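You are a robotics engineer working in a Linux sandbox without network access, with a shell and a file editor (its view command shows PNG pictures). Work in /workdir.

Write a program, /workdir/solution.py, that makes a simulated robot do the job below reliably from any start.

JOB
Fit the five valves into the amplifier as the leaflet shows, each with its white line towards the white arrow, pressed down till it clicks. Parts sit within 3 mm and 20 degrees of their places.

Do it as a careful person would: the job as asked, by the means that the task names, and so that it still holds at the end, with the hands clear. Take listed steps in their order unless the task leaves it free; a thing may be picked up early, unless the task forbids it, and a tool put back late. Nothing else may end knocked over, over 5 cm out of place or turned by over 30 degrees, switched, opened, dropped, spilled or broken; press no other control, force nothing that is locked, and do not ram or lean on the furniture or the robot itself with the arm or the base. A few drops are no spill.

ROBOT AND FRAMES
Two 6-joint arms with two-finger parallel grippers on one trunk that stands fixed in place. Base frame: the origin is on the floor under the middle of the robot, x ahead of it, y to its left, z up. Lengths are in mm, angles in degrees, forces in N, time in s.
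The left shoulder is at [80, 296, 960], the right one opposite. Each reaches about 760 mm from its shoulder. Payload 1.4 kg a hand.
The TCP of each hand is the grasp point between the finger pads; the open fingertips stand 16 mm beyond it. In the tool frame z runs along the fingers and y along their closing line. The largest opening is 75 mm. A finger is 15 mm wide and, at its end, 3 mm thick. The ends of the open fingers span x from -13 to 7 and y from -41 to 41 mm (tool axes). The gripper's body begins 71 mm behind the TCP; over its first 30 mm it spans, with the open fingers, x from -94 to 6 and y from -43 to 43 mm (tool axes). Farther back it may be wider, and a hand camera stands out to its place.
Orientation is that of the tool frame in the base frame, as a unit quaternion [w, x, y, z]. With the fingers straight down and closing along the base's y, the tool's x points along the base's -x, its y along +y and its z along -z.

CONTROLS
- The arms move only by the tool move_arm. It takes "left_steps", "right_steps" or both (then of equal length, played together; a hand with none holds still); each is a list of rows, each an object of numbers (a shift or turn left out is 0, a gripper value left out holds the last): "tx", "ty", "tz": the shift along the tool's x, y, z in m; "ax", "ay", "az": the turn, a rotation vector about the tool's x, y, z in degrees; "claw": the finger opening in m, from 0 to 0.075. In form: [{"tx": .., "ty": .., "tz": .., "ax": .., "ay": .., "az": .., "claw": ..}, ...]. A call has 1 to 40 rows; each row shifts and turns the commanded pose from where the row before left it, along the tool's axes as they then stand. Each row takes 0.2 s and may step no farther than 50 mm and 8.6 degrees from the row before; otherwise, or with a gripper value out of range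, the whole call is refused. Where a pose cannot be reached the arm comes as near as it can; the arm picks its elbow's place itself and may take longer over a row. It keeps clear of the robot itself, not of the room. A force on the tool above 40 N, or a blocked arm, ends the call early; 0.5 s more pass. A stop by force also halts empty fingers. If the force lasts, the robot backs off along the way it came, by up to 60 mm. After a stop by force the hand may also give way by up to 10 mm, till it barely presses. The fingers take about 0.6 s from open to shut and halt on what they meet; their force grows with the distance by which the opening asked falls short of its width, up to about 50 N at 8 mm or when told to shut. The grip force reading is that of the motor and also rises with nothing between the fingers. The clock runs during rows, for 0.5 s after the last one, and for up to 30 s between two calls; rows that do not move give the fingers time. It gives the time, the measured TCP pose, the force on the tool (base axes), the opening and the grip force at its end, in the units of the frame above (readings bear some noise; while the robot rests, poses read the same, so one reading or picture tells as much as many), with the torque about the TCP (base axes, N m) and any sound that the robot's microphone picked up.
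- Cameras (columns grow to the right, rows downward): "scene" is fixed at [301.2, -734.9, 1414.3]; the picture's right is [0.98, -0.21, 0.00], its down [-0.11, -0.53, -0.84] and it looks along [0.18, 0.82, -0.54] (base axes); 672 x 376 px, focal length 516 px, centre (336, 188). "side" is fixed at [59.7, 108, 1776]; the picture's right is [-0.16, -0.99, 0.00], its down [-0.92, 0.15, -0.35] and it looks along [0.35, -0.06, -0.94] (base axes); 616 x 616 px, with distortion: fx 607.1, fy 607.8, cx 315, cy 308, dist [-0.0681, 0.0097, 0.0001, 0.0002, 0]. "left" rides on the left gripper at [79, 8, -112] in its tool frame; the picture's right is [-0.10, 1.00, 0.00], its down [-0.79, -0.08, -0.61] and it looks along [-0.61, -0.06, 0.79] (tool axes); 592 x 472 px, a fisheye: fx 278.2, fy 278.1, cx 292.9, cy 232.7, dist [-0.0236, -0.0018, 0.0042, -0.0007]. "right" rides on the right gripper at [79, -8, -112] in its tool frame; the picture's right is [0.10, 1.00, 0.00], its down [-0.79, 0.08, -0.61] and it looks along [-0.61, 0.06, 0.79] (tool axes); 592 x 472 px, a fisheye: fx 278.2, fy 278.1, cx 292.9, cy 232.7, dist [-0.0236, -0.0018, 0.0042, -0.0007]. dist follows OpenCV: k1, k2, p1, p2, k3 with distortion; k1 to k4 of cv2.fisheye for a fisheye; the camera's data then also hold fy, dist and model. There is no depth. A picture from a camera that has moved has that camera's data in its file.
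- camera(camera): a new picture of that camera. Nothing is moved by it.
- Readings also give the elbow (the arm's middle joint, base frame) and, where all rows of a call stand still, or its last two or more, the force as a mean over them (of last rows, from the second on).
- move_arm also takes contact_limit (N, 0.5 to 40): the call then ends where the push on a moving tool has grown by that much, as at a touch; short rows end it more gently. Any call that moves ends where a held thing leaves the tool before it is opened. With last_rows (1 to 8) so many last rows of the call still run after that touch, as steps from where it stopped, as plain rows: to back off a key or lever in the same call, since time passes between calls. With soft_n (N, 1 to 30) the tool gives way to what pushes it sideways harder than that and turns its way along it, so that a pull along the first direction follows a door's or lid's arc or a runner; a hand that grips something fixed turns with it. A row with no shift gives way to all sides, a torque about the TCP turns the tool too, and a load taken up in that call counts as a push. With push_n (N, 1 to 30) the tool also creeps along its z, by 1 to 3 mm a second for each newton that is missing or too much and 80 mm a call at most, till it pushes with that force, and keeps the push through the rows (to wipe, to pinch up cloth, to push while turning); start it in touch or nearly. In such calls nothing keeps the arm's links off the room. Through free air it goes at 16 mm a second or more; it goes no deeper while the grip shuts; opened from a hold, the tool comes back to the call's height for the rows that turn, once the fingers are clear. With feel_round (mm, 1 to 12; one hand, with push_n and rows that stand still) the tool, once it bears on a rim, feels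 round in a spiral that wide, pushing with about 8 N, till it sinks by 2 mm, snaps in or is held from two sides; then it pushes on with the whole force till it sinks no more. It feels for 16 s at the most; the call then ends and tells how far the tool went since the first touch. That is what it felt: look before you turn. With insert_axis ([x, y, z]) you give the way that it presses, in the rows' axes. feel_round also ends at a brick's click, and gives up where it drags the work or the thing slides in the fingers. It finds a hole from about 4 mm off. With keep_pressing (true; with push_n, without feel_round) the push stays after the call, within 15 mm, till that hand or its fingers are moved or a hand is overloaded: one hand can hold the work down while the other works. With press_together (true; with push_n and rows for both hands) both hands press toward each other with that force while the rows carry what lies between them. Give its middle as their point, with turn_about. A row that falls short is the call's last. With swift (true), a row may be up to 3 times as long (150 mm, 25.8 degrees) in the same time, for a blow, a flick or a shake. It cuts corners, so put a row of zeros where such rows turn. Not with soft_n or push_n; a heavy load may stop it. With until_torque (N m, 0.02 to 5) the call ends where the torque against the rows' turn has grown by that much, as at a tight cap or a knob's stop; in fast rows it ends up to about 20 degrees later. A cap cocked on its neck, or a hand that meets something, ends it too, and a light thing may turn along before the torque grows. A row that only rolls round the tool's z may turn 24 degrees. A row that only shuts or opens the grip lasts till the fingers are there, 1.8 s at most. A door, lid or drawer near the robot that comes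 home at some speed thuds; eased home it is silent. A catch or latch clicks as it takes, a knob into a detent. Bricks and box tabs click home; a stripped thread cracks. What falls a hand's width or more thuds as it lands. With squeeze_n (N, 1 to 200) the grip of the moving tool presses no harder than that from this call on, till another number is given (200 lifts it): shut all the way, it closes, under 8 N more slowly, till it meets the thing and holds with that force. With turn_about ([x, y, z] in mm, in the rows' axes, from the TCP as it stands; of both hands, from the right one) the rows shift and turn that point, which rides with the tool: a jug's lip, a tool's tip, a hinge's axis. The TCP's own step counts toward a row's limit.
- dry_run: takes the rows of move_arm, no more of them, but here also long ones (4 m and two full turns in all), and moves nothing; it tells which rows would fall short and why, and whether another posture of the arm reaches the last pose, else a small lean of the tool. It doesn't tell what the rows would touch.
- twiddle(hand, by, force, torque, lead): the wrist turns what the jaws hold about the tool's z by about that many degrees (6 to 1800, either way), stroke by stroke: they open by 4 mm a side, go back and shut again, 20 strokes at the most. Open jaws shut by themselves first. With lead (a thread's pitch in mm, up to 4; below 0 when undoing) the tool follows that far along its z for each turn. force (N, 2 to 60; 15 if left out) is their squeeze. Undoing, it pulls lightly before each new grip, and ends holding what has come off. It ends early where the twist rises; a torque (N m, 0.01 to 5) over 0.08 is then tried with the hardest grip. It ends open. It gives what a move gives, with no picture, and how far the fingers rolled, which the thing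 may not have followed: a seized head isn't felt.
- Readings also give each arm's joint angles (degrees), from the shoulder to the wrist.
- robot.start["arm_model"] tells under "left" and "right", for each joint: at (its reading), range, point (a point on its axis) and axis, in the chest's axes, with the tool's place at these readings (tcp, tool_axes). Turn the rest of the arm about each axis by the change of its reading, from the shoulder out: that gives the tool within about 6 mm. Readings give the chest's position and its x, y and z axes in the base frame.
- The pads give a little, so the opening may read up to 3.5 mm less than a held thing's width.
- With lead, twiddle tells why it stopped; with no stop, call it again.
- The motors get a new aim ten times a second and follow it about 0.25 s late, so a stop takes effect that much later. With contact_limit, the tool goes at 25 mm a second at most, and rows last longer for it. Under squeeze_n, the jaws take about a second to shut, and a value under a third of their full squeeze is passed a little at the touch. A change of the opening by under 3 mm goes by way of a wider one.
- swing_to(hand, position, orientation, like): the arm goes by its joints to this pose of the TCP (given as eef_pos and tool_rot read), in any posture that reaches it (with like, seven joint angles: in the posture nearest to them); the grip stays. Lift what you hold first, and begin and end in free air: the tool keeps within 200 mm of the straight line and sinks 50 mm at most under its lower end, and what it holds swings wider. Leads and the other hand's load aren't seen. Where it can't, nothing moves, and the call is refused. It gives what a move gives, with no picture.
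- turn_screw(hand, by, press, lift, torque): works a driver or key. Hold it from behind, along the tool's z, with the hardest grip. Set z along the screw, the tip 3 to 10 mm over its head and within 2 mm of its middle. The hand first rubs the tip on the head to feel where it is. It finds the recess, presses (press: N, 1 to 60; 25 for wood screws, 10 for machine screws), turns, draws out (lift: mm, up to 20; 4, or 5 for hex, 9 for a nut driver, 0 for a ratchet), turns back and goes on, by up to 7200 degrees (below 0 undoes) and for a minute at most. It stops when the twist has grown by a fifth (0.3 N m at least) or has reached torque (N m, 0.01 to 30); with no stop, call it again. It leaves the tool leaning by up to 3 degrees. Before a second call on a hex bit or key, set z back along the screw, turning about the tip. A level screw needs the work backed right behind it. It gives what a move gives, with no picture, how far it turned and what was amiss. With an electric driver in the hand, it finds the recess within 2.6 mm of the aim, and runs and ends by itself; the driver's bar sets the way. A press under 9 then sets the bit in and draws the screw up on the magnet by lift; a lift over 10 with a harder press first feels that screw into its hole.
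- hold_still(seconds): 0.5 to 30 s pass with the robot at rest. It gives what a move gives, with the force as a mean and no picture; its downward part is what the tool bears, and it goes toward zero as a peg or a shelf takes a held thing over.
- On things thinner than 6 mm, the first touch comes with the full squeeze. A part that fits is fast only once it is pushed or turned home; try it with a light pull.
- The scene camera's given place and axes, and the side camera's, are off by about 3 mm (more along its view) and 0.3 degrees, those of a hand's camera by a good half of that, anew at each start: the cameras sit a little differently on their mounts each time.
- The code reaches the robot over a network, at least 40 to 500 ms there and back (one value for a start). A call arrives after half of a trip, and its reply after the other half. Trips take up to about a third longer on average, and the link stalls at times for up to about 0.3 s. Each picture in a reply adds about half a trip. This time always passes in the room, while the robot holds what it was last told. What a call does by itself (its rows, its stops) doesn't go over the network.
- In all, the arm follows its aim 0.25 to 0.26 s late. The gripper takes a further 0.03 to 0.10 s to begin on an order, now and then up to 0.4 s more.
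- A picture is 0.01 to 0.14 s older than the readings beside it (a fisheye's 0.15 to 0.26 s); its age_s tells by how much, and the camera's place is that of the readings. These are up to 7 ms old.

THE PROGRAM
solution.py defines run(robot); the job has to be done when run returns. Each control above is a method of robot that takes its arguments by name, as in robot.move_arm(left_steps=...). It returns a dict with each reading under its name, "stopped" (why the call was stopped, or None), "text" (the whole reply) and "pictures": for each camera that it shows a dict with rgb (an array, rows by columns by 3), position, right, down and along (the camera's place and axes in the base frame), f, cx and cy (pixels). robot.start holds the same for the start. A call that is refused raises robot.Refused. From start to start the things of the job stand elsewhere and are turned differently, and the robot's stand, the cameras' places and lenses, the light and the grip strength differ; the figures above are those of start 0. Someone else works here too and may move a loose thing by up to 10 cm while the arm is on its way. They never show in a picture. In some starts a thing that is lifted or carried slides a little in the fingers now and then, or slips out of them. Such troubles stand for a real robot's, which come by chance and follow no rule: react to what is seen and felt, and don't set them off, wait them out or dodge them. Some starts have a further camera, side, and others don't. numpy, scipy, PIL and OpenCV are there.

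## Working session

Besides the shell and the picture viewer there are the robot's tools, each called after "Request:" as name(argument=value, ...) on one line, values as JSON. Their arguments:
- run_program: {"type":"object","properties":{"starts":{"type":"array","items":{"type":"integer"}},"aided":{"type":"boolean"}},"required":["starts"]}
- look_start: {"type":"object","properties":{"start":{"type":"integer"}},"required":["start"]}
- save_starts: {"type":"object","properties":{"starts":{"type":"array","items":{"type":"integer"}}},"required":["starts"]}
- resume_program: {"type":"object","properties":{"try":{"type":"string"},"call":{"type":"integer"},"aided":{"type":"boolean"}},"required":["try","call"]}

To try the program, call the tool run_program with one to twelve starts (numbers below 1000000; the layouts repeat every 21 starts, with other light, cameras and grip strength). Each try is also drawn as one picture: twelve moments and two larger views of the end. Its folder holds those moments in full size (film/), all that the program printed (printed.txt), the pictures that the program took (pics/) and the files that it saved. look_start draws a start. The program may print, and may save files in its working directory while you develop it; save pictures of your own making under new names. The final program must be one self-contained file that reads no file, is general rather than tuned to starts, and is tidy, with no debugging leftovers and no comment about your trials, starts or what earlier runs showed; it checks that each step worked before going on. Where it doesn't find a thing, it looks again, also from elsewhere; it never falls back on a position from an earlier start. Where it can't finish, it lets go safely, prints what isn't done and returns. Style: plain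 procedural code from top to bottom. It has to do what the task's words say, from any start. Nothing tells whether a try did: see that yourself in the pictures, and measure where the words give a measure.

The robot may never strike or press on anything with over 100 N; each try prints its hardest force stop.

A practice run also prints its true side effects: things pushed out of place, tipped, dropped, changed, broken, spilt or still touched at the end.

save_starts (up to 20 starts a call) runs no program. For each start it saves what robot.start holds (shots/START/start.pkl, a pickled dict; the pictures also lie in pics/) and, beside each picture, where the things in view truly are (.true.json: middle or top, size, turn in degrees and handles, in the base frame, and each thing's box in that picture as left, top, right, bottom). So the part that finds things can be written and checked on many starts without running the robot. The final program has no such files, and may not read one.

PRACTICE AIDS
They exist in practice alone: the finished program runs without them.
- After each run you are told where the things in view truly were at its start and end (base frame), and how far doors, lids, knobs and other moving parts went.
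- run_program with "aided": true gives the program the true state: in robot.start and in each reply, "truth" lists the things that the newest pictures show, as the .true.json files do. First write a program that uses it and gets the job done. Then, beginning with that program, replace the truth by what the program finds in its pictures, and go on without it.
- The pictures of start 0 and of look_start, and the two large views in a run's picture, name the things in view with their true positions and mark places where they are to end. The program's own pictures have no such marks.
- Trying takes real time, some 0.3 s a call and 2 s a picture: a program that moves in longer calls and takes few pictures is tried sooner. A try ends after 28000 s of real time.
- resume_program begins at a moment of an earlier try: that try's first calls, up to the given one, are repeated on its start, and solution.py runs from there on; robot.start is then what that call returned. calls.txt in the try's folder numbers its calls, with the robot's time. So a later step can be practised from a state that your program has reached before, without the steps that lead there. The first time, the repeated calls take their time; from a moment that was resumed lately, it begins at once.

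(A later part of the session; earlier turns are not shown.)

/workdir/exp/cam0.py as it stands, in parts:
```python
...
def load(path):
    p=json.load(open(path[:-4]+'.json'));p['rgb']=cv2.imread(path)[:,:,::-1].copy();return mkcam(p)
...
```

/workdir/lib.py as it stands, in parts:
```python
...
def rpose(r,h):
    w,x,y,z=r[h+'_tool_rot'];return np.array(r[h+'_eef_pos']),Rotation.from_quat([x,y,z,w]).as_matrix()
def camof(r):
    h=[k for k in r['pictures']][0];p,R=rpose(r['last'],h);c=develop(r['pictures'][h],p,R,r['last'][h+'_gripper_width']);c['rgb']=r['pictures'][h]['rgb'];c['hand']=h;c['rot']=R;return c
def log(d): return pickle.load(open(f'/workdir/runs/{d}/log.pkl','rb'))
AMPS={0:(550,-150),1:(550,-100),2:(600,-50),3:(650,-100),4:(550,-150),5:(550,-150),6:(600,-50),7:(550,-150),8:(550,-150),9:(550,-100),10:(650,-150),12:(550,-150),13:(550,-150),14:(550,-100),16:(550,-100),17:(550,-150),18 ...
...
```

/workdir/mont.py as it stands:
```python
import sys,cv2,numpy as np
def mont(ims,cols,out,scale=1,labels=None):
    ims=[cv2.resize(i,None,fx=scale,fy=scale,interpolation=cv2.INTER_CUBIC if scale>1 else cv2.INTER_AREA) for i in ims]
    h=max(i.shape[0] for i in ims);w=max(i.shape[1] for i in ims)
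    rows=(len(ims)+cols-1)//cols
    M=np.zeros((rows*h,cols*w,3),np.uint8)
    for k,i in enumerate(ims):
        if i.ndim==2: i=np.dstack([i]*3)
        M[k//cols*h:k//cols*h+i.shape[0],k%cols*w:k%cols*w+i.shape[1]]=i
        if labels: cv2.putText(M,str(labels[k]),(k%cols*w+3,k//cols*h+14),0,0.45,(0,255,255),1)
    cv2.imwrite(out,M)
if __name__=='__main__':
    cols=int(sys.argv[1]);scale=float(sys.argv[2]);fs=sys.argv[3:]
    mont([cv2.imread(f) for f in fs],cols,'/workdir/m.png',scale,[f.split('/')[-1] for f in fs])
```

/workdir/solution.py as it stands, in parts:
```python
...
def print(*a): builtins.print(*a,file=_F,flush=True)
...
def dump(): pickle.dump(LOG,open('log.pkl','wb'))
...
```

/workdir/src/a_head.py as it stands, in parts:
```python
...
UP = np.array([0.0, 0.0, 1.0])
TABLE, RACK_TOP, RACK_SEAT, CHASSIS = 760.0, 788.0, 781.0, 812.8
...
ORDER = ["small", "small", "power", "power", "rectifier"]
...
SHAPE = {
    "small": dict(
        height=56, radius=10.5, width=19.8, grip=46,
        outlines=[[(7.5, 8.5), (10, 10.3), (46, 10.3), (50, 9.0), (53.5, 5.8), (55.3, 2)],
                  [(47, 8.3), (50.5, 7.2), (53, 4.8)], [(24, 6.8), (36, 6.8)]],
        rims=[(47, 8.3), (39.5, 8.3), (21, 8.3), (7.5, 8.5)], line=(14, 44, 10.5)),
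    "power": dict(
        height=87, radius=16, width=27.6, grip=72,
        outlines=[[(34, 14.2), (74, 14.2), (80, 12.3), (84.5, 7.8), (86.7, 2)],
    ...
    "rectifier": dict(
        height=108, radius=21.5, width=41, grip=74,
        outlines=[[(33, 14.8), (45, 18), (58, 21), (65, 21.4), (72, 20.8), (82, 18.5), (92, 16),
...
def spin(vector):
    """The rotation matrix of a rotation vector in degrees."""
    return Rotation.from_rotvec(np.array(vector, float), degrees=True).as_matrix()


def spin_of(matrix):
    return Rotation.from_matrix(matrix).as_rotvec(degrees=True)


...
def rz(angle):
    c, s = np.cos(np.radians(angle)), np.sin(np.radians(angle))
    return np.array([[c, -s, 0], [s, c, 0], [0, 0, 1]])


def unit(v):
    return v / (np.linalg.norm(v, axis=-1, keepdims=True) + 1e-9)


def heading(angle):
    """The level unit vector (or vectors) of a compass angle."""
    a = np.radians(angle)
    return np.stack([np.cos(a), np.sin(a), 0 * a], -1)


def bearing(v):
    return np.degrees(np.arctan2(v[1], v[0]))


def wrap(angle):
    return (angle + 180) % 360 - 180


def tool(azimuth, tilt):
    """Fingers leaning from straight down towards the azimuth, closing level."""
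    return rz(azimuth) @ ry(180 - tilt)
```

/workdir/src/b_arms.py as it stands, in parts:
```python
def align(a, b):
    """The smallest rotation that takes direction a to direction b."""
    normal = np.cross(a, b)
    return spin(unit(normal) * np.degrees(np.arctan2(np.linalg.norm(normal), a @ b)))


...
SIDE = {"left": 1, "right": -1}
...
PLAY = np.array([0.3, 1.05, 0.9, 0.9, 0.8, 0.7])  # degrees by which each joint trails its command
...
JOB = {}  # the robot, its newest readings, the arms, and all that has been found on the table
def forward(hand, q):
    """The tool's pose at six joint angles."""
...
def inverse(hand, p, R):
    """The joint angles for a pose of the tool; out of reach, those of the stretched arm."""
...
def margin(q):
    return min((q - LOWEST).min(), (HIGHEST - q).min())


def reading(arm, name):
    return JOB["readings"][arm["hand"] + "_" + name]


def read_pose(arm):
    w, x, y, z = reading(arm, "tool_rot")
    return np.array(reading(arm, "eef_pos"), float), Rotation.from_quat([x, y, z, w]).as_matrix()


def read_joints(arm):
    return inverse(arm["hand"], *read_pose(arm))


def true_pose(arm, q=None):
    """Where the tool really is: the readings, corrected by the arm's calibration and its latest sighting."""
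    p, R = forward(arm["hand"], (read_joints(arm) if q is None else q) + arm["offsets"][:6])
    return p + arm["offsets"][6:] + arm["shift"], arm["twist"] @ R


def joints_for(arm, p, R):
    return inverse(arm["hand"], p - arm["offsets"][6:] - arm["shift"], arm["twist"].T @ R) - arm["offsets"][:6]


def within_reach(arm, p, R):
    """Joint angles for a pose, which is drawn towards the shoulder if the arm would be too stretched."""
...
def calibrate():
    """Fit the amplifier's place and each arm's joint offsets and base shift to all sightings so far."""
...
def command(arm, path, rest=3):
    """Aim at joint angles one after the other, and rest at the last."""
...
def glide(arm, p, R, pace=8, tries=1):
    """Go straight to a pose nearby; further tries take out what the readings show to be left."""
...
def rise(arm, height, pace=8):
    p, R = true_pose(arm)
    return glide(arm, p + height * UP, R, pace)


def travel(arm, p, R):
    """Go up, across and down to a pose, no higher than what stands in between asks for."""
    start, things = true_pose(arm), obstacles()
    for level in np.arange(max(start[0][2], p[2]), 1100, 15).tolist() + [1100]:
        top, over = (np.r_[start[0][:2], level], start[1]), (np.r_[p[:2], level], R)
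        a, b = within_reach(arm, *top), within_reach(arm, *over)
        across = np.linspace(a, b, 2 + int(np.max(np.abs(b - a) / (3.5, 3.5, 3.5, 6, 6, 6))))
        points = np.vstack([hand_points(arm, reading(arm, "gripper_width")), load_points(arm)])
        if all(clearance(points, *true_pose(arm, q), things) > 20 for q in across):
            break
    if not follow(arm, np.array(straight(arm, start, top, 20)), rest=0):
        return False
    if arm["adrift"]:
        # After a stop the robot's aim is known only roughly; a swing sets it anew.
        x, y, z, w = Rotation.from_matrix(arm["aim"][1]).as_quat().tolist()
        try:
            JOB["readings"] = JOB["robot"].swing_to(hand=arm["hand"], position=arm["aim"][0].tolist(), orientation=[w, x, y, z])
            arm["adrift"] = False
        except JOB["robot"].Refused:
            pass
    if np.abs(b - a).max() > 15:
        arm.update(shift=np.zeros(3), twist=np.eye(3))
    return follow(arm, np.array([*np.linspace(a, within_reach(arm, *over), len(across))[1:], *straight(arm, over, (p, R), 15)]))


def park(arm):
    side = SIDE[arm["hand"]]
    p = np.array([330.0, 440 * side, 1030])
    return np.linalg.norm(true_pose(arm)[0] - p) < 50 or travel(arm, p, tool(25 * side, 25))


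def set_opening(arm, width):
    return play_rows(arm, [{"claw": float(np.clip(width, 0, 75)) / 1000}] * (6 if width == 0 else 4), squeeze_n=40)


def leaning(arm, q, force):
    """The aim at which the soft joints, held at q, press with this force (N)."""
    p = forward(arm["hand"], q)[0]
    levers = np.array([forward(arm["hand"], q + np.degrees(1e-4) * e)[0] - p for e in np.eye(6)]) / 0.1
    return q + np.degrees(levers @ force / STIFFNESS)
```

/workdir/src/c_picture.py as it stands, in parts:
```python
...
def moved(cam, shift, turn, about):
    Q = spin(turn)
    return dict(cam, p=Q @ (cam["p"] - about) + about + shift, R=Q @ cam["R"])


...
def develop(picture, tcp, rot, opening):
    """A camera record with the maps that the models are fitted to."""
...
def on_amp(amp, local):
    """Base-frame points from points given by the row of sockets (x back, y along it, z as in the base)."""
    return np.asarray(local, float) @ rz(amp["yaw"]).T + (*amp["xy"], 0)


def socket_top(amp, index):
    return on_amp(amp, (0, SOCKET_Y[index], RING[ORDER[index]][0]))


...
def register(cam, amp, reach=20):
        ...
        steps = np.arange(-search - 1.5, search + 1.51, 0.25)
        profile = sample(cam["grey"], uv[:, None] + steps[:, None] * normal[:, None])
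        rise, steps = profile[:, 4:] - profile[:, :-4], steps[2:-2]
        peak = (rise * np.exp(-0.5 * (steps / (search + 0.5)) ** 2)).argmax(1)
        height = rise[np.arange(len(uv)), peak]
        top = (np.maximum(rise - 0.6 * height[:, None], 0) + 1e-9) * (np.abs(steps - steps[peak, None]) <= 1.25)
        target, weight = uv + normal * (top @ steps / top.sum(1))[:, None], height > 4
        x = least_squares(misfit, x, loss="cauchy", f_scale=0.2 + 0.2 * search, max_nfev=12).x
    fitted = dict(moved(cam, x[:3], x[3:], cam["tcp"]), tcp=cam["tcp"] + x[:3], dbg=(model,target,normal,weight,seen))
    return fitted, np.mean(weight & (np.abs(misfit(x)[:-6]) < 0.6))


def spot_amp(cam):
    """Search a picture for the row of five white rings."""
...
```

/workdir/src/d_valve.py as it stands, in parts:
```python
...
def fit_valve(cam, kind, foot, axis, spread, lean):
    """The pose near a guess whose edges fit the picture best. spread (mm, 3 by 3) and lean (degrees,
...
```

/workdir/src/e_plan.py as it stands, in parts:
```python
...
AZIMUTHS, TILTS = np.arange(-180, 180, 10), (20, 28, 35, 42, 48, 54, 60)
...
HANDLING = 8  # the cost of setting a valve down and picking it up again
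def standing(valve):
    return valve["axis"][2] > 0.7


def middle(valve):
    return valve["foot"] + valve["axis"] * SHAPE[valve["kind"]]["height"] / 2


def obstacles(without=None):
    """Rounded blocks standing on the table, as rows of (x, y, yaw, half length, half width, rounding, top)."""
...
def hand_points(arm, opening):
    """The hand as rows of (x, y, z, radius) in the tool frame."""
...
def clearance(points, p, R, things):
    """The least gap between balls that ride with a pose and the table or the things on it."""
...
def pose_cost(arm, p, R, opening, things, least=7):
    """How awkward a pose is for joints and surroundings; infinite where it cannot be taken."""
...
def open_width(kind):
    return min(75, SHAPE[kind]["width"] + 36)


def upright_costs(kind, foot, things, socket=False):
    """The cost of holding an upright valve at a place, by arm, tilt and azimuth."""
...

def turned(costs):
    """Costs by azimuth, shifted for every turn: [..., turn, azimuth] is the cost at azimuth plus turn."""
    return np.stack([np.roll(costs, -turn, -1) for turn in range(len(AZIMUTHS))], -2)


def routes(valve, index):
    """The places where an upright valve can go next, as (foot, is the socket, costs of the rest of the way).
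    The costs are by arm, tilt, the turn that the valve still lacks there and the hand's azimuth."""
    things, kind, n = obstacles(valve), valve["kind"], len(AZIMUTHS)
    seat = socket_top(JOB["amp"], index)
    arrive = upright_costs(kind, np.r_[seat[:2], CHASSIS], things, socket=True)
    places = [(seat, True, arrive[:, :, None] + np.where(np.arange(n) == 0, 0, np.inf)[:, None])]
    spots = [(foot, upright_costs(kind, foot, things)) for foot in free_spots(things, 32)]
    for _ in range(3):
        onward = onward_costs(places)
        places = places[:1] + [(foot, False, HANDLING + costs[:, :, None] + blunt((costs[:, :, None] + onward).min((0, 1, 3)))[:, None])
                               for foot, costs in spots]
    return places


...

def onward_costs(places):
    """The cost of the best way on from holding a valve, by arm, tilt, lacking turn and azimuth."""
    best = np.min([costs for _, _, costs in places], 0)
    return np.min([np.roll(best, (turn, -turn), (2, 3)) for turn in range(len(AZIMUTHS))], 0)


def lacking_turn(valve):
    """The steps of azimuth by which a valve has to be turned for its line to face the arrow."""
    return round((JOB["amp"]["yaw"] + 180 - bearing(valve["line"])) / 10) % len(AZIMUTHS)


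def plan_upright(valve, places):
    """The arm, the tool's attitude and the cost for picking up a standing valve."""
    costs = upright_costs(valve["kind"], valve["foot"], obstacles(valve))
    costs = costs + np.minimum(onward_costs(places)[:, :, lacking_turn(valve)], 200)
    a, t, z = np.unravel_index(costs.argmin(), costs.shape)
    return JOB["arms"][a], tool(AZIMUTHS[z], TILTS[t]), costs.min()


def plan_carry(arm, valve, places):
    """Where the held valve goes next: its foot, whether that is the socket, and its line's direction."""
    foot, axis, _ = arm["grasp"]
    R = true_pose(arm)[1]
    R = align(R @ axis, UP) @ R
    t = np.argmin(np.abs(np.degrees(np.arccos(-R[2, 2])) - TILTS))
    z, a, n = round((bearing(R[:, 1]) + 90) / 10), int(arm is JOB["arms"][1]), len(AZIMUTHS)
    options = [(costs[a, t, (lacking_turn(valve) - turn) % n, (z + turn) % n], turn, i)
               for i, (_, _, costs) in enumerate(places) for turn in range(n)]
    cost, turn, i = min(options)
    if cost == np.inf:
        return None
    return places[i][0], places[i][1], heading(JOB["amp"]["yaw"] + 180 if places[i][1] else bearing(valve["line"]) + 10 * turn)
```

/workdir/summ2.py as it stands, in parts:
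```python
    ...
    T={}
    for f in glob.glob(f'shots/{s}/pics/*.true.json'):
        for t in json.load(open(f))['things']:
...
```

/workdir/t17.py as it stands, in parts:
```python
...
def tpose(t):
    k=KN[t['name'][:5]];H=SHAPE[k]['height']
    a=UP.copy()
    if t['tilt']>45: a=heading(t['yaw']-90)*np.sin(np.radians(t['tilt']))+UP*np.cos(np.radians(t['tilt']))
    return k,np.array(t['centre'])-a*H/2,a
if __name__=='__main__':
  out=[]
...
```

```bash
cd /workdir && python3 - <<'E'
s=open('src/e_plan.py').read()
a=s.index('def turned(');b=s.index('def routes(')
s=s[:a]+s[b:]
a=s.index('def routes(')
s=s[:a]+'''def onward_costs(places):
    """The cost of the best way on for a valve in the hand, by arm, tilt, lacking turn and azimuth."""
    best = np.min([costs for _, costs in places], 0)
    return np.min([np.roll(best, (turn, -turn), (2, 3)) for turn in range(len(AZIMUTHS))], 0)


def routes(valve, index):
    """Where an upright valve can go next, the socket first, each place with the cost of all the rest
    of the way: by arm, tilt, the turn that the valve still lacks there, and the hand's azimuth."""
    things, kind, seat = obstacles(valve), valve["kind"], socket_top(JOB["amp"], index)
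    arrive = upright_costs(kind, np.r_[seat[:2], CHASSIS], things, socket=True)
    places = [(seat, arrive[:, :, None] + np.where(np.arange(len(AZIMUTHS)) == 0, 0, np.inf)[:, None])]
    spots = [(foot, upright_costs(kind, foot, things)[:, :, None]) for foot in free_spots(things, 35)]
    for _ in range(3):
        onward, places = onward_costs(places), places[:1]
        for foot, costs in spots:
            rest = np.minimum((costs + onward).min((0, 1, 3)), 200)
            rest += np.clip(np.maximum(np.roll(rest, 1), np.roll(rest, -1)) - rest, 0, 10) / 2
            places.append((foot, HANDLING + costs + rest[:, None]))
    return places


def lacking_turn(line):
    """The steps of azimuth by which a white line has to be turned to face the arrow."""
    return round((JOB["amp"]["yaw"] + 180 - bearing(line)) / 10) % len(AZIMUTHS)


def plan_upright(valve, places):
    """The cost, arm and tool attitude for picking up a standing valve."""
    onward = np.minimum(onward_costs(places)[:, :, lacking_turn(valve["line"])], 300)
    costs = upright_costs(valve["kind"], valve["foot"], obstacles(valve)) + onward
    a, t, z = np.unravel_index(costs.argmin(), costs.shape)
    return costs.min(), JOB["arms"][a], tool(AZIMUTHS[z], TILTS[t])


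def plan_carry(arm, places):
    """Which of the places the held valve goes to upright, and the way its line is to face there."""
    _, axis, line = arm["grasp"]
    R, n = true_pose(arm)[1], len(AZIMUTHS)
    R = align(R @ axis, UP) @ R
    a, t = int(arm["hand"] == "right"), np.argmin(np.abs(np.degrees(np.arccos(-R[2, 2])) - TILTS))
    z, lacking = round((bearing(R[:, 1]) + 90) / 10), lacking_turn(R @ line)
    cost, turn, i = min((costs[a, t, (lacking - turn) % n, (z + turn) % n], turn, i)
                        for i, (_, costs) in enumerate(places) for turn in range(n))
    return (i, heading(bearing(R @ line) + 10 * turn)) if cost < np.inf else (None, None)


def grip_point(valve):
    p = valve["foot"] + valve["axis"] * SHAPE[valve["kind"]]["grip"]
    if not standing(valve):
        p += (SHAPE[valve["kind"]]["lying"] - 4) * UP * 0 + (23 - SHAPE[valve["kind"]]["lying"]) * UP
    return p


def plan_lying(valve):
    """The cost, arm and tool attitude for picking up a lying valve, and where to lay it down again, as
    (middle, direction), if no hand can take it where it lies in the one way that lets it be stood up."""
    things, kind = obstacles(valve), valve["kind"]
    ahead = SHAPE[kind]["grip"] - SHAPE[kind]["height"] / 2

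    def cost(arm, centre, direction, flip, tilt):
        p = np.r_[(centre + ahead * heading(direction))[:2], TABLE + 23]
        return pose_cost(arm, p, tool(direction + flip, tilt), open_width(kind), things, least=6) + (tilt / 40) ** 2

    beds = [(min(cost(arm, foot, direction + off, 0, -30) for arm in JOB["arms"]) + abs(off), i, direction, foot)
            for i, foot in enumerate(free_spots(things, 70)) for direction in AZIMUTHS for off in (0,)]
    beds = sorted(bed for bed in beds if bed[0] < np.inf)[:40]
    options, here = [(np.inf, None, None, None)], (middle(valve), bearing(valve["axis"]))
    for arm in JOB["arms"]:
        options.append((cost(arm, *here, 0, -30), arm, tool(here[1], -30), None))
        for flip in (0, 180):
            for tilt in range(-30, 50, 8):
                first = cost(arm, *here, flip, tilt) + HANDLING
                options += [(first + cost(arm, foot, direction, flip, tilt) + rest, arm, tool(here[1] + flip, tilt), (foot, direction))
                            for rest, _, direction, foot in beds if first < np.inf]
    return min(options, key=lambda option: option[0])


def view_pose(arm, target, azimuth, distance, tilt):
    """A pose near the wanted one from which the hand's camera has the target in the clear part of its picture."""
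    things, options = obstacles(), []
    for turn in range(-90, 91, 10):
        for lean in range(-14, 22, 7):
            R = tool(azimuth + turn, tilt + lean)
            p = target - R @ ((79, 0, -112) + distance * np.array([-0.26, 0, 0.966]))
            cost = pose_cost(arm, p, R, 75, things, least=12) + (turn / 15) ** 2 + (lean / 7) ** 2
            options.append((cost, p, R))
    cost, p, R = min(options, key=lambda option: option[0])
    return (p, R) if cost < np.inf else None
'''
s=s.replace('''        p += (SHAPE[valve["kind"]]["lying"] - 4) * UP * 0 + (23 - SHAPE[valve["kind"]]["lying"]) * UP
''','''        p += (23 - SHAPE[valve["kind"]]["lying"][0]) * UP
''').replace('''    beds = [(min(cost(arm, foot, direction + off, 0, -30) for arm in JOB["arms"]) + abs(off), i, direction, foot)
            for i, foot in enumerate(free_spots(things, 70)) for direction in AZIMUTHS for off in (0,)]
''','''    beds = [(min(max(cost(arm, foot, direction + off, 0, -30) for off in (-8, 8)) for arm in JOB["arms"]), i, direction, foot)
            for i, foot in enumerate(free_spots(things, 65)) for direction in AZIMUTHS]
''')
open('src/e_plan.py','w').write(s)
s=open('src/a_head.py').read()
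s=s.replace("width=19.8, grip=46,","width=19.8, grip=46, lying=(10.5, 0),").replace("width=27.6, grip=72,","width=27.6, grip=72, lying=(15, -2),").replace("width=41, grip=74,","width=41, grip=74, lying=(22, 6),")
open('src/a_head.py','w').write(s)
s=open('src/b_arms.py').read()
s=s.replace('''    if np.abs(b - a).max() > 15:
        arm.update(shift=np.zeros(3), twist=np.eye(3))
''','').replace("np.linspace(a, within_reach(arm, *over), len(across))[1:]","across[1:]")
open('src/b_arms.py','w').write(s)
s=open('src/c_picture.py').read()
s=s.replace(''', tcp=cam["tcp"] + x[:3], dbg=(model,target,normal,weight,seen))''',''', tcp=cam["tcp"] + x[:3], share=seen.mean())''')
open('src/c_picture.py','w').write(s)
E
cat > src/f_see.py <<'E'


# ---------------------------------------------------------------- looking

def other(arm):
    return JOB["arms"][arm["hand"] == "left"]


def picture_of(arm):
    picture = JOB["robot"].camera(camera=arm["hand"])["pictures"][arm["hand"]]
    (p0, R0), (p, R) = read_pose(arm), true_pose(arm)
    cam = develop(picture, p0, R0, reading(arm, "gripper_width"))
    return dict(moved(cam, p - p0, spin_of(R @ R0.T), p0), tcp=p, placed=False)


def place_camera(arm, cam):
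    """With the amplifier in view, correct the camera's and the hand's pose by it, and note the sighting."""
    amp = JOB["amp"]
    if np.linalg.norm(cam["p"] - socket_top(amp, 2)) > 420:
        return cam
    fitted, quality = register(cam, amp, 15 if arm["shift"].any() else 35 if len(arm["sightings"]) > 1 else 60)
    if quality < 0.42:
        return cam
    arm["shift"] = arm["shift"] + fitted["tcp"] - cam["tcp"]
    arm["twist"] = fitted["R"] @ cam["R"].T @ arm["twist"]
    if fitted["share"] > 0.55:
        q, (p, R), back = read_joints(arm), true_pose(arm), rz(-amp["yaw"])
        arm["sightings"] = [s for s in arm["sightings"] if np.abs(s[0] - q).max() > 8]
        arm["sightings"].append((q, back @ (p - (*amp["xy"], 0)), back @ R))
    return dict(fitted, placed=True)


def look(arm):
    return place_camera(arm, picture_of(arm))


def look_at(arm, target, azimuth, distance, tilt):
    """Take the hand to a view of the target; None if it cannot get there."""
    if JOB["amp"]:
        calibrate()
    pose = view_pose(arm, target, azimuth, distance, tilt)
    if pose is None or not park(other(arm)) or not travel(arm, *pose):
        return None
    return look(arm) if JOB["amp"] else picture_of(arm)


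def find_amp():
    """Find the sockets with the right hand's camera, then learn from them where both hands really are."""
    left, right = JOB["arms"]
    for x, y, azimuth in ((580, -100, 15), (540, -160, 0), (640, -60, 25), (520, 0, 40), (600, -260, 0), (460, -100, 15)):
        JOB["amp"], right["sightings"] = None, []
        right.update(offsets=np.zeros(9), shift=np.zeros(3), twist=np.eye(3))
        cam = look_at(right, np.array([x, y, 820.0]), azimuth, 310, 25)
        if cam is None:
            continue
        JOB["amp"] = spot_amp(cam)
        if place_camera(right, cam)["placed"] and right["sightings"]:
            break
    else:
        return False
    for arm, socket, azimuth, distance, tilt in ((right, 2, 35, 240, 45), (right, 2, -10, 260, 35), (left, 1, -30, 290, 30),
                                                 (left, 1, -50, 240, 45), (left, 1, -10, 270, 42)):
        look_at(arm, socket_top(JOB["amp"], socket), JOB["amp"]["yaw"] + azimuth, distance, tilt)
    return all(arm["sightings"] for arm in JOB["arms"])


def survey_pictures(turn):
    left, right = JOB["arms"]
    views = ((left, 20, 230, -20), (left, 20, 430, 10), (left, -140, 430, -15), (left, -140, 230, 10), (right, -130, 40, 20))
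    cams = [look_at(arm, on_amp(JOB["amp"], (x, y, 790)), JOB["amp"]["yaw"] + azimuth + turn, 350, 25) for arm, x, y, azimuth in views]
    return [cam for cam in cams if cam]


def held_pose(arm):
    p, R = true_pose(arm)
    foot, axis, line = arm["grasp"]
    return p + R @ foot, R @ axis, R @ line


def note_grasp(arm, foot, axis, line):
    p, R = true_pose(arm)
    arm["grasp"] = ((foot - p) @ R, axis @ R, unit(line - (line @ axis) * axis) @ R)
E
cat > src/g_act.py <<'E'


# ---------------------------------------------------------------- handling

def holding(arm):
    return arm["load"] is not None and reading(arm, "gripper_width") > 0.6 * SHAPE[arm["load"]["kind"]]["width"]


def carry_pose(arm, foot, axis, line):
    """The tool's pose at which the held valve has this foot, axis and line."""
    held_foot, held_axis, held_line = arm["grasp"]
    frame = np.array([line, np.cross(axis, line), axis]).T
    R = frame @ np.array([held_line, np.cross(held_axis, held_line), held_axis])
    return foot - R @ held_foot, R


def touch_down(arm, p, R, farthest):
    """Sink from a pose by small steps until the hand stays behind; then take the pressure off."""
    trim = arm["trim"].copy()
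    for depth in np.arange(2, farthest + 1, 2):
        path = np.array([joints_for(arm, p - (depth - 0.5) * UP, R), joints_for(arm, p - depth * UP, R)])
        if not command(arm, path[1:] + trim + PLAY * np.clip((path[1] - path[0]) / 0.02, -1, 1), rest=2):
            return False
        if true_pose(arm)[0][2] > p[2] - depth + 5:
            return command(arm, [read_joints(arm) + trim])
    return False


def let_go(arm, opening):
    """Open the fingers and rise clear of the valve."""
    valve, arm["load"] = arm["load"], None
    set_opening(arm, opening)
    rise(arm, 35 + (SHAPE[valve["kind"]]["height"] - SHAPE[valve["kind"]]["grip"] if valve else 0), pace=6)


def pick_up(arm, valve, attitude):
    """Lower the open fingers round a valve that has just been seen, centre them by sight, shut them and lift."""
    upright, planned = standing(valve), bearing(valve["axis"])

    def grip_pose():
        turn = align(UP, valve["axis"]) if upright else rz(bearing(valve["axis"]) - planned)
        return grip_point(valve), turn @ attitude

    set_opening(arm, open_width(valve["kind"]))
    p, R = grip_pose()
    if not travel(arm, p + 14 * UP, R):
        return False
    for gap in (5, 0, 0, 0, 0):
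        if not see_valve(look(arm), valve, 6):
            return False
        p, R = grip_pose()
        if np.all(np.abs((p - true_pose(arm)[0]) @ R) < (2.5, 1.2, 2.5)):
            break
        if not glide(arm, p + gap * UP, R, tries=2):
            return False
    note_grasp(arm, valve["foot"], valve["axis"], valve["line"])
    set_opening(arm, 0)
    arm["load"] = valve
    return holding(arm) and rise(arm, 12, pace=3) and rise(arm, 20) and see_load(arm)


def put_down(arm, foot, axis, line):
    """Set the held valve on the table, and leave it there."""
    valve = arm["load"]
    if not travel(arm, *carry_pose(arm, foot + 25 * UP, axis, line)):
        return False
    for gap in (16, 8):
        if not (see_load(arm) and glide(arm, *carry_pose(arm, foot + gap * UP, axis, line), tries=2)):
            return False
    if not touch_down(arm, *true_pose(arm), 36):
        return False
    valve.update(foot=np.r_[held_pose(arm)[0][:2], foot[2]], axis=axis, line=line)
    let_go(arm, open_width(valve["kind"]))
    return True


def press(arm, p, R, force):
    """Lean down on the held valve with a force, keeping the hand over p at the attitude R."""
    q = joints_for(arm, np.r_[p[:2], true_pose(arm)[0][2] - 2], R)
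    aim = leaning(arm, q, -force * UP) + arm["trim"]
    return command(arm, [(aim + inverse(arm["hand"], *arm["aim"])) / 2, aim])


def centre_over(arm, seat, line):
    """Bring the held valve's pins to just above a point, by sight."""
    for gap in (12, 6, 3, 3, 3, 3, 3):
        if not see_load(arm):
            return False
        foot, axis, facing = held_pose(arm)
        if np.hypot(*(foot - seat)[:2]) < 0.7 and foot[2] - seat[2] < 5 and axis[2] > 0.9995 and facing @ line > 0.997:
            break
        gap = min(gap, max(3, foot[2] - seat[2] - 1))
        if not glide(arm, *carry_pose(arm, seat + gap * UP, UP, line), tries=2):
            return False
    return True


def insert(arm, index):
    """Steer the held valve into its socket and press it down until it clicks."""
    seat, line = socket_top(JOB["amp"], index), heading(JOB["amp"]["yaw"] + 180)
    if not travel(arm, *carry_pose(arm, seat + 24 * UP, UP, line)):
        return False
    JOB["clicked"] = False
    for nudge in ((0, 0), (0, 0), (1.5, 0), (-1.5, 0), (0, 1.5), (0, -1.5), (3, 0), (-3, 0)):
        if not centre_over(arm, seat + (*nudge, 0), line):
            return False
        p, R = true_pose(arm)
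        glide(arm, p - 5 * UP, R, pace=2)
        for force in (3, 6):
            press(arm, p, R, force)
        if not see_load(arm):
            return False
        if held_pose(arm)[0][2] < seat[2] - 2:
            for force in (9, 12, 14, 16, 18, 20):
                if JOB["clicked"] or not press(arm, p, R, force):
                    break
        command(arm, [read_joints(arm) + arm["trim"]])
        if JOB["clicked"]:
            arm["load"].update(foot=np.r_[seat[:2], CHASSIS], axis=UP, line=line, seated=True)
            JOB["amp"]["filled"] = index + 1
            let_go(arm, reading(arm, "gripper_width") + 12)
            return True
        glide(arm, p + 4 * UP, R, pace=3)
    return False


def plan(valve, places):
    return (*plan_upright(valve, places), None) if standing(valve) else plan_lying(valve)


def advance(valve, index):
    """Handle a valve once: into its socket if a hand can turn it right on the way, else nearer to that."""
    places, viewed = routes(valve, index), None
    for _ in range(3):
        cost, arm, attitude, bed = plan(valve, places)
        if cost == np.inf:
            return False
        azimuth = bearing(attitude[:, 1]) - 90 if standing(valve) else bearing(middle(valve) - (60, 300 * SIDE[arm["hand"]], 0))
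        if viewed and viewed[0] is arm and abs(wrap(viewed[1] - azimuth)) < 45:
            break
        cam, viewed = look_at(arm, middle(valve), azimuth, 215, 38), (arm, azimuth)
        if not (cam and see_valve(cam, valve, 16)):
            return False
    if viewed[0] is not arm:
        return False
    upright = standing(valve)
    if not pick_up(arm, valve, attitude):
        return False
    calibrate()
    if bed:
        (centre, direction), (lift, slope) = bed, SHAPE[valve["kind"]]["lying"]
        _, held_axis, held_line = held_pose(arm)
        axis = unit(heading(direction) + np.tan(np.radians(slope)) * UP)
        line = align(rz(direction - bearing(held_axis)) @ held_axis, axis) @ rz(direction - bearing(held_axis)) @ held_line
        return put_down(arm, centre + lift * UP - axis * SHAPE[valve["kind"]]["height"] / 2, axis, line)
    first = 0 if upright else 1
    i, line = plan_carry(arm, places[first:])
    if i is None:
        return False
    return insert(arm, index) if i + first == 0 else put_down(arm, places[i + first][0], UP, line)
E
cat > src/h_run.py <<'E'


def begin(robot):
    JOB.update(robot=robot, readings=robot.start, amp=None, rack=None, valves=[], clicked=False)
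    JOB["arms"] = [dict(hand=hand, offsets=np.zeros(9), shift=np.zeros(3), twist=np.eye(3), trim=np.zeros(6),
                        sightings=[], load=None, adrift=False) for hand in SIDE]
    for arm in JOB["arms"]:
        arm["aim"] = read_pose(arm)


def run(robot):
    begin(robot)
    if not find_amp():
        print("Not done: the amplifier was not found.")
        return
    survey(0)
    for index, kind in enumerate(ORDER):
        for attempt in range(6):
            loose = [v for v in JOB["valves"] if v["kind"] == kind and not v["seated"]]
            valve = min(loose, key=lambda v: np.linalg.norm(v["foot"] - socket_top(JOB["amp"], 0)) + 500 * (not standing(v)))
            if not advance(valve, index):
                print("Not done", index)
                return
            if valve["seated"]:
                break
    for arm in JOB["arms"]:
        park(arm)
E
cat > exp/dbg.py <<'E'


# ======== development hooks (not part of the final program)
import pickle, builtins, traceback, time
np.set_printoptions(precision=1, suppress=True, linewidth=200)
_F = open('log.txt', 'w'); _LOG = []; _TRUTH = {}; _DEPTH = [0]
def say(*a): builtins.print('%6.1f' % JOB['readings']['time_s'], ' ' * _DEPTH[0], *a, file=_F, flush=True)
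_KN = {'small': 'small', 'brown': 'power', 'tall ': 'rectifier'}
def _note(r):
    _TRUTH['last'] = r.get('truth') or []
def true_valve(kind, centre):
    T = [t for t in _TRUTH.get('last', []) if t['name'].endswith('valve') and _KN[t['name'][:5]] == kind]
    return min(T, key=lambda t: np.linalg.norm(np.array(t['centre']) - centre + amp_error())) if T else None
def amp_error():
    if 'amp' not in _TRUTH or not JOB['amp']: return np.zeros(3)
    return np.r_[JOB['amp']['xy'] - _TRUTH['amp'], 0]
def to_world(p):
    return on_amp(JOB['amp'], np.array(p) - (*_TRUTH['amp'], 0))
class _Spy:
    def __init__(s, robot): s.r = robot; s.start = robot.start; s.Refused = robot.Refused; _note(robot.start)
    def __getattr__(s, name):
        def f(**k):
            r = getattr(s.r, name)(**k)
            if name == 'camera':
                _note(r); _TRUTH['picture'] = r['pictures'][k['camera']]
                for t in _TRUTH['last']:
                    if t['name'] == 'valve amplifier': _TRUTH['amp'] = np.array(t['centre'][:2]) - (22.7, 0)
            else:
                if r.get('stopped'): say('STOP', r['stopped'])
                if r.get('heard'): say('HEARD', r['heard'])
            return r
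        return f
def _record(arm, cam):
    fr = [f.name for f in traceback.extract_stack() if not f.name.startswith('_') and f.name not in ('look', 'run', '<module>')][-3:]
    pic = dict(_TRUTH['picture']); rgb = pic.pop('rgb')
    _LOG.append(dict(n=len(_LOG), by=fr, hand=arm['hand'], png=cv2.imencode('.png', rgb)[1], pic=pic, read=read_pose(arm), opening=reading(arm, 'gripper_width'),
        p=cam['p'], R=cam['R'], tcp=cam['tcp'], rot=true_pose(arm)[1], placed=cam['placed'], share=cam.get('share'), amp=dict(JOB['amp']) if JOB['amp'] else None, trueamp=_TRUTH.get('amp'),
        truth=[t for t in _TRUTH['last'] if 'valve' in t['name']], load=arm['load'] and arm['load']['kind'], grasp=arm.get('grasp'), t=JOB['readings']['time_s'],
        valves=[{k: v[k] for k in ('kind', 'foot', 'axis', 'line', 'seated')} for v in JOB['valves']], rack=JOB['rack']))
_register = register
def register(cam, amp, reach=20):
    c, q = _register(cam, amp, reach)
    _TRUTH['reg'] = 'reg%d q%.2f s%.2f %s %s' % (reach, q, c.get('share', 0), c['tcp'] - cam['tcp'], spin_of(c['R'] @ cam['R'].T))
    return c, q
_place_camera = place_camera
def place_camera(arm, cam):
    _TRUTH['reg'] = ''
    c = _place_camera(arm, cam); _record(arm, c); say('pic', len(_LOG) - 1, arm['hand'][0], c['tcp'], _TRUTH['reg']); return c
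def _short(x):
    if isinstance(x, dict): return x.get('hand') or (x['kind'], x['foot']) if 'hand' in x or 'kind' in x else '.'
    if isinstance(x, np.ndarray) and x.shape == (3, 3): return 'az%.0f/t%.0f' % (wrap(bearing(x[:, 1]) - 90), np.degrees(np.arccos(-x[2, 2])))
    if isinstance(x, (tuple, list)): return [_short(y) for y in x] if len(x) < 5 else '..'
    if isinstance(x, np.ndarray): return str(x) if x.size < 7 else '..'
    return round(float(x), 1) if isinstance(x, float) else x
def _trace(name):
    g = globals()[name]
    def _f(*a, **k):
        say(name, *[_short(x) for x in a]); _DEPTH[0] += 1
        try: r = g(*a, **k)
        finally: _DEPTH[0] -= 1
        if r is not True and r is not None: say(name, '->', _short(r))
        return r
    globals()[name] = _f
_run = run
def run(robot):
    for n in ('find_amp survey advance plan plan_carry pick_up put_down touch_down insert centre_over let_go recover verify').split():
        if n in globals(): _trace(n)
    _g = press
    def _p(arm, p, R, force):
        r = _g(arm, p, R, force); say('press', force, true_pose(arm)[0] - p, spin_of(true_pose(arm)[1] @ R.T), reading(arm, 'ft_force')); return r
    globals()['press'] = _p
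    t0 = time.time()
    try: _run(_Spy(robot))
    except Exception: builtins.print(traceback.format_exc()[-900:]); say(traceback.format_exc())
    say('END real', round(time.time() - t0), [a['offsets'] for a in JOB['arms']], JOB['amp'])
    pickle.dump(_LOG, open('log.pkl', 'wb'))
E
cat > exp/aid.py <<'E'


# ======== aided perception
def _tpose(t):
    k = _KN[t['name'][:5]]; y = JOB['amp']['yaw']
    if t['tilt'] > 45:
        a = heading(t['yaw'] - 90 + y) * np.sin(np.radians(t['tilt'])) + UP * np.cos(np.radians(t['tilt'])); line = unit(UP - a[2] * a)
    else: a = UP.copy(); line = heading(t['yaw'] - 90 + y)
    return dict(kind=k, foot=to_world(t['centre']) - a * SHAPE[k]['height'] / 2, axis=a, line=line, seated=False)
def survey(turn):
    T = {}
    g = globals()['picture_of']
    def _p(arm):
        c = g(arm)
        for t in _TRUTH['last']: T[t['name'], tuple(t['centre'])] = t
        return c
    globals()['picture_of'] = _p
    survey_pictures(turn); globals()['picture_of'] = g
    JOB['valves'] = []
    for t in list(T.values())[::-1]:
        if t['name'].endswith('valve'):
            v = _tpose(t)
            if all(np.linalg.norm(middle(v) - middle(w)) > 20 for w in JOB['valves']): JOB['valves'].append(v)
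        if t['name'] == 'valve rack': JOB['rack'] = dict(xy=to_world(t['centre'])[:2], yaw=t['yaw'] + 90 + JOB['amp']['yaw'])
    say([_short(v) for v in JOB['valves']])
def _frame(cam, p):
    d = unit(p - cam['p']); r = unit(np.cross(d, cam['R'][:, 1])); return r, np.cross(r, d), d
def see_valve(cam, valve, spread):
    t = true_valve(valve['kind'], middle(valve)); v = _tpose(t)
    if np.linalg.norm(middle(v) - middle(valve)) > 30: valve.update(v); spread = 16
    r, u, d = _frame(cam, middle(valve))
    if cam['placed']: valve.update(foot=v['foot'], axis=v['axis']); spread = 3
    best = None
    for o in ([(0, 0)] if spread < 10 else [(0, 0), (1, 0), (-1, 0), (0, 1), (0, -1)]):
        f = fit_valve(cam, valve['kind'], valve['foot'] + 14 * (o[0] * r + o[1] * u), UP if standing(valve) else valve['axis'], np.array([r * min(spread, 8), u * min(spread, 8), d * min(spread, 3)]), np.eye(3) * (1.2 if standing(valve) else 3))
        if best is None or f[2] > best[2]: best = f
    valve.update(foot=best[0], axis=best[1], line=v['line'])
    say('see', best[0], np.degrees(best[1]), round(best[2], 2), 'vs truth', middle(valve) - middle(v), t['tilt'])
    return True
def see_load(arm):
    if not holding(arm): say('not holding'); return False
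    cam = look(arm); foot, axis, line = held_pose(arm); k = arm['load']['kind']; H = SHAPE[k]['height']; R = true_pose(arm)[1]
    t = true_valve(k, foot + axis * H / 2); c = to_world(t['centre'])
    if cam['placed'] and cam['share'] > .55 and np.linalg.norm(c - socket_top(JOB['amp'], JOB['amp']['filled'])) < 100:
        f, a, s = fit_valve(cam, k, c - axis * H / 2, axis, np.eye(3) * .4, np.array([R[:, 1] * 2, R[:, 0], R[:, 2]]))
    else:
        f, a, s = fit_valve(cam, k, foot, axis, np.array([R[:, 0] * 2, R[:, 2] * 2, R[:, 1] * 1.5]), np.array([R[:, 1] * 2, R[:, 0], R[:, 2]]))
    if t['tilt'] < 20 and cam['placed']: line = heading(t['yaw'] - 90 + JOB['amp']['yaw'])
    note_grasp(arm, f, a, line)
    say('load', 'foot-seat', f - socket_top(JOB['amp'], JOB['amp']['filled']), 'axis', np.degrees(a)[:2], round(s, 2), 'grasp', arm['grasp'][0], np.degrees(arm['grasp'][1]), 'err', f + a * H / 2 - c, 'T', t['yaw'], t['tilt'], t['foot_top_z'][0], 'w', reading(arm, 'gripper_width'))
    return True
E
cat > build.sh <<'E'
#!/bin/bash
# ./build.sh [extra files, appended in order]
cd /workdir; cat src/[a-z]_*.py "$@" > solution.py; python3 -c "compile(open('solution.py').read(),'s','exec')" && wc -l solution.py
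E
chmod +x build.sh; ./build.sh exp/aid.py exp/dbg.py
```

```text
1097 solution.py
```

```bash
cd /workdir && sed -i 's/\[a-f\]_/[a-z]_/' lib.py && cat > mock.py <<'E'
from lib import *
import json
from t17 import tpose
def layout(s):
    T={}
    for f in glob.glob(f'shots/{s}/pics/*.true.json')+glob.glob(f'shots/{s+21}/pics/*.true.json'):
        d=json.load(open(f));d=d if isinstance(d,list) else d['things']
        for t in d:
            if 'valve' in t['name']: T[t['name'],tuple(round(x/4) for x in t['centre'])]=t
    return list(T.values())
AMPS.update({11:(650,-150),15:(650,-150)})
class Mock:
    class Refused(Exception): pass
    def __init__(s):
        s.P={'left':(np.array([311.,243,1030]),tool(0,0)),'right':(np.array([269.,-18,1008]),tool(0,0))};s.w={'left':75,'right':75};s.t=0;s.start=s.rep();s.low=99;s.calls=0;s.gap=99
    def rep(s):
        r=dict(stopped=None,time_s=s.t)
        for h,(p,R) in s.P.items():
            x,y,z,w=Rotation.from_matrix(R).as_quat();r.update({h+'_eef_pos':p,h+'_tool_rot':[w,x,y,z],h+'_gripper_width':s.w[h]})
        return r
    def move_arm(s,**k):
        h='left' if 'left_steps' in k else 'right';p,R=s.P[h];rows=k[h+'_steps'];assert 1<=len(rows)<=40
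        arm=JOB['arms'][h=='right']
        for r in rows:
            t=np.array([r.get(n,0) for n in('tx','ty','tz')])*1000;a=[r.get(n,0) for n in('ax','ay','az')]
            assert np.linalg.norm(t)<=50 and np.linalg.norm(a)<=8.6
            p=p+R@t;R=R@spin(a)
            if 'claw' in r: s.w[h]=r['claw']*1000 or SHAPE[CUR[0]]['width']
            s.low=min(s.low,margin(inverse(h,p,R)))
        s.P[h]=(p,R);s.t+=.5+.2*len(rows);s.calls+=1;return s.rep()
CUR=[None]
import lib
lib.PLAY[:]=0
lib.calibrate=lambda:None
lib.look=lambda arm:dict(placed=True)
lib.see_valve=lambda c,v,s:True
lib.see_load=lambda a:True
lib.touch_down=lambda arm,p,R,f:glide(arm,p-8*UP,R)
def _press(arm,p,R,f):
    JOB['clicked']=f>13
    if f==3: glide(arm,p-12*UP,R)
    return True
lib.press=_press
def az(R): return 'az%.0f t%.0f'%(wrap(bearing(R[:,1])-90),np.degrees(np.arccos(-R[2,2])))
out=[]
_pu=lib.pick_up;_pd=lib.put_down;_in=lib.insert
def pu(arm,v,R):
    CUR[0]=v['kind'];out.append(f"{arm['hand'][0].upper()}[{az(R)} c{pose_cost(arm,grip_point(v),R,open_width(v['kind']),obstacles(v)):.0f}");return _pu(arm,v,R)
def pd(arm,f,a,l):
    out.append(f"> {(f-socket_top(JOB['amp'],2)+(0,8,0))[:2].astype(int)} {az(carry_pose(arm,f,a,l)[1])}]");return _pd(arm,f,a,l)
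def ins(arm,i):
    p,R=carry_pose(arm,np.r_[socket_top(JOB['amp'],i)[:2],CHASSIS],UP,heading(180));q=joints_for(arm,p,R)
    out.append(f"> V{i+1} {az(R)} gap{clearance(hand_points(arm,SHAPE[ORDER[i]]['width']+6),p,R,obstacles()):.0f} bend{np.linalg.norm(spin_of(forward(arm['hand'],leaning(arm,q,-14*UP))[1]@R.T)):.0f}]\n  ");return _in(arm,i)
lib.pick_up=pu;lib.put_down=pd;lib.insert=ins
lib.find_amp=lambda:JOB.update(amp=AMP[0]) or True
AMP=[None]
if __name__=='__main__':
  for s in [int(x) for x in sys.argv[1:]]:
    T=layout(s);AMP[0]=dict(xy=np.array([AMPS[s][0]-22.7,AMPS[s][1]]),yaw=0.,filled=0)
    def sv(turn):
        n=len(survey_pictures(0));out.append(f'views {n}')
        for t in T:
            if t['name'].endswith('valve'):
                k,f,a=tpose(t);JOB['valves'].append(dict(kind=k,foot=f,axis=a,line=heading(t['yaw']-90) if a[2]>.7 else unit(UP-a[2]*a),seated=False))
            if t['name']=='valve rack': JOB['rack']=dict(xy=np.array(t['centre'][:2]),yaw=t['yaw']+90)
    lib.survey=sv;out.clear();m=Mock();t0=time.time();lib.run(m)
    print(s,AMPS[s],*out,'robot',round(m.t),'calls',m.calls,'margin',round(m.low),'cpu',round(time.time()-t0))
E
python3 mock.py 0 3 5 6
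```

```text
Not done 3
0 (550, -150) views 5 L[az30 t42 c0 > V1 az1 t42 gap17 bend17]
   L[az-30 t48 c0 > V2 az-4 t48 gap7 bend19]
   R[az140 t35 c0 > V3 az-42 t35 gap16 bend12]
   robot 172 calls 78 margin 5 cpu 6
3 (650, -100) views 5 L[az20 t48 c0 > V1 az-12 t48 gap18 bend22]
   L[az-20 t35 c0 > [-120   10] az-20 t35] R[az-10 t42 c0 > V2 az13 t42 gap13 bend20]
   R[az20 t42 c0 > V3 az44 t42 gap17 bend19]
   L[az-30 t42 c0 > [-175  -70] az-30 t42] R[az90 t42 c0 > V4 az7 t42 gap11 bend20]
   L[az-80 t42 c0 > [-175  -70] az-80 t42] R[az90 t42 c0 > V5 az15 t42 gap5 bend20]
   robot 384 calls 179 margin 5 cpu 11
Not done 4
5 (550, -150) views 5 R[az40 t42 c0 > V1 az11 t42 gap17 bend18]
   L[az-30 t48 c0 > V2 az-4 t48 gap7 bend19]
   R[az-30 t42 c0 > V3 az-4 t42 gap19 bend18]
   L[az-70 t42 c1 > [-120  -70] az-70 t42] R[az10 t42 c0 > V4 az5 t42 gap10 bend18]
   robot 252 calls 119 margin 5 cpu 11
Not done 3
6 (600, -50) views 5 L[az0 t42 c0 > V1 az-21 t42 gap16 bend19]
   L[az-20 t42 c0 > V2 az14 t42 gap13 bend17]
   L[az-50 t42 c0 > V3 az-29 t42 gap17 bend20]
   robot 158 calls 76 margin 5 cpu 7
```

```bash
cd /workdir && cat > t21.py <<'E'
from mock import *
for s in (0,5,6):
    JOB.clear();lib.begin(Mock());JOB['amp']=dict(xy=np.array([AMPS[s][0]-22.7,AMPS[s][1]]),yaw=0.,filled=0)
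    for t in layout(s):
        if t['name'].endswith('valve') and t['tilt']>45:
            k,f,a=tpose(t);v=dict(kind=k,foot=f,axis=a,line=UP,seated=False);JOB['valves'].append(v)
        if t['name']=='valve rack': JOB['rack']=dict(xy=np.array(t['centre'][:2]),yaw=t['yaw']+90)
    th=obstacles(v);p=grip_point(v);print(s,p,bearing(v['axis']),len(free_spots(th,65)),len(free_spots(th,35)))
    for arm in JOB['arms']:
      for flip in (0,180):
        print(arm['hand'],flip,[(t,round(margin(joints_for(arm,p,tool(bearing(v['axis'])+flip,t)))),round(clearance(hand_points(arm,60),p,tool(bearing(v['axis'])+flip,t),th))) for t in (-30,-15,0,15,30,45)])
    if s==0:
      for amp in (550,650):
       for x,y in SPOTS:
        p=np.array([amp-22.7+x,-150+y,783.])
        for arm in JOB['arms']:
          print(amp,x,y,arm['hand'],[int(a) for a in AZIMUTHS if margin(joints_for(arm,p+28*heading(a),tool(a,-30)))>10])
E
python3 t21.py
```

```text
0 [626.  203.4 783. ] 11.0 0 6
left 0 [(-30, -18, 15), (-15, -10, 16), (0, -10, 19), (15, -10, 18), (30, 33, 18), (45, 59, 3)]
left 180 [(-30, -39, 10), (-15, -39, 16), (0, -40, 19), (15, -42, 18), (30, -45, 18), (45, -49, 19)]
right 0 [(-30, -16, 15), (-15, -10, 16), (0, -10, 19), (15, -10, 18), (30, -10, 18), (45, -10, 3)]
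right 180 [(-30, -30, 10), (-15, -29, 16), (0, -30, 19), (15, -32, 18), (30, -36, 18), (45, -42, 19)]
550 -120 -70 left []
550 -120 -70 right [-110, -100, -90, -80, -70, -60, -50, -40, 70, 80, 90, 100, 110, 120, 130, 140]
550 -120 10 left [-170, 60]
550 -120 10 right [-100, -90, -80, -70, -60, -50, -40, 90, 100, 110, 120, 130, 140, 150]
550 -120 90 left [-160, -150, -140, 50, 60, 70]
550 -120 90 right [-90, -80, -70, -60, -50, -40, 110, 120, 130, 140, 150, 160]
550 -175 -70 left []
550 -175 -70 right [-110, -100, -90, -80, -70, -60, -50, -40, -30, -20, 50, 60, 70, 80, 90, 100, 110, 120, 130, 140]
550 -175 10 left [-170, -160, 50, 60]
550 -175 10 right [-100, -90, -80, -70, -60, -50, -40, -30, -20, 80, 90, 100, 110, 120, 130, 140, 150]
550 -175 90 left [-170, -160, -150, -140, 40, 50, 60, 70]
550 -175 90 right [-80, -70, -60, -50, -40, -30, 100, 110, 120, 130, 140, 150, 160]
650 -120 -70 left []
650 -120 -70 right [-110, -100, -90, -80, 100, 110, 120, 130]
650 -120 10 left []
650 -120 10 right [-100, -90, -80, -70, 110, 120, 130, 140]
650 -120 90 left [80]
650 -120 90 right [-90, -80, -70, 130, 140, 150]
650 -175 -70 left []
650 -175 -70 right [-110, -100, -90, -80, -70, -60, 80, 90, 100, 110, 120, 130]
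650 -175 10 left [70]
650 -175 10 right [-100, -90, -80, -70, -60, 100, 110, 120, 130, 140]
650 -175 90 left [-160, -150, 60, 70]
650 -175 90 right [-90, -80, -70, -60, 120, 130, 140, 150]
5 [593.7 231.8 783.1] 20.0 0 6
left 0 [(-30, -17, 15), (-15, -10, 16), (0, -10, 19), (15, 14, 18), (30, 49, 18), (45, 66, 3)]
left 180 [(-30, -31, 4), (-15, -31, 16), (0, -32, 19), (15, -36, 18), (30, -40, 18), (45, -45, 19)]
right 0 [(-30, -17, 15), (-15, -10, 16), (0, -10, 19), (15, -10, 18), (30, -10, 18), (45, -10, 3)]
right 180 [(-30, -36, 4), (-15, -35, 16), (0, -36, 19), (15, -38, 18), (30, -41, 18), (45, -46, 19)]
6 [435.  110.5 783. ] 88.0 0 6
left 0 [(-30, 19, 0), (-15, 14, 7), (0, 9, 19), (15, 2, 18), (30, -6, 18), (45, -16, 19)]
left 180 [(-30, 10, 15), (-15, 26, 16), (0, 39, 19), (15, 49, 18), (30, 50, 18), (45, 45, 3)]
right 0 [(-30, -15, 0), (-15, -10, 7), (0, -10, 19), (15, -10, 18), (30, 35, 18), (45, 56, 19)]
right 180 [(-30, -16, 15), (-15, -16, 16), (0, -18, 19), (15, -23, 18), (30, -28, 18), (45, -35, 3)]
```

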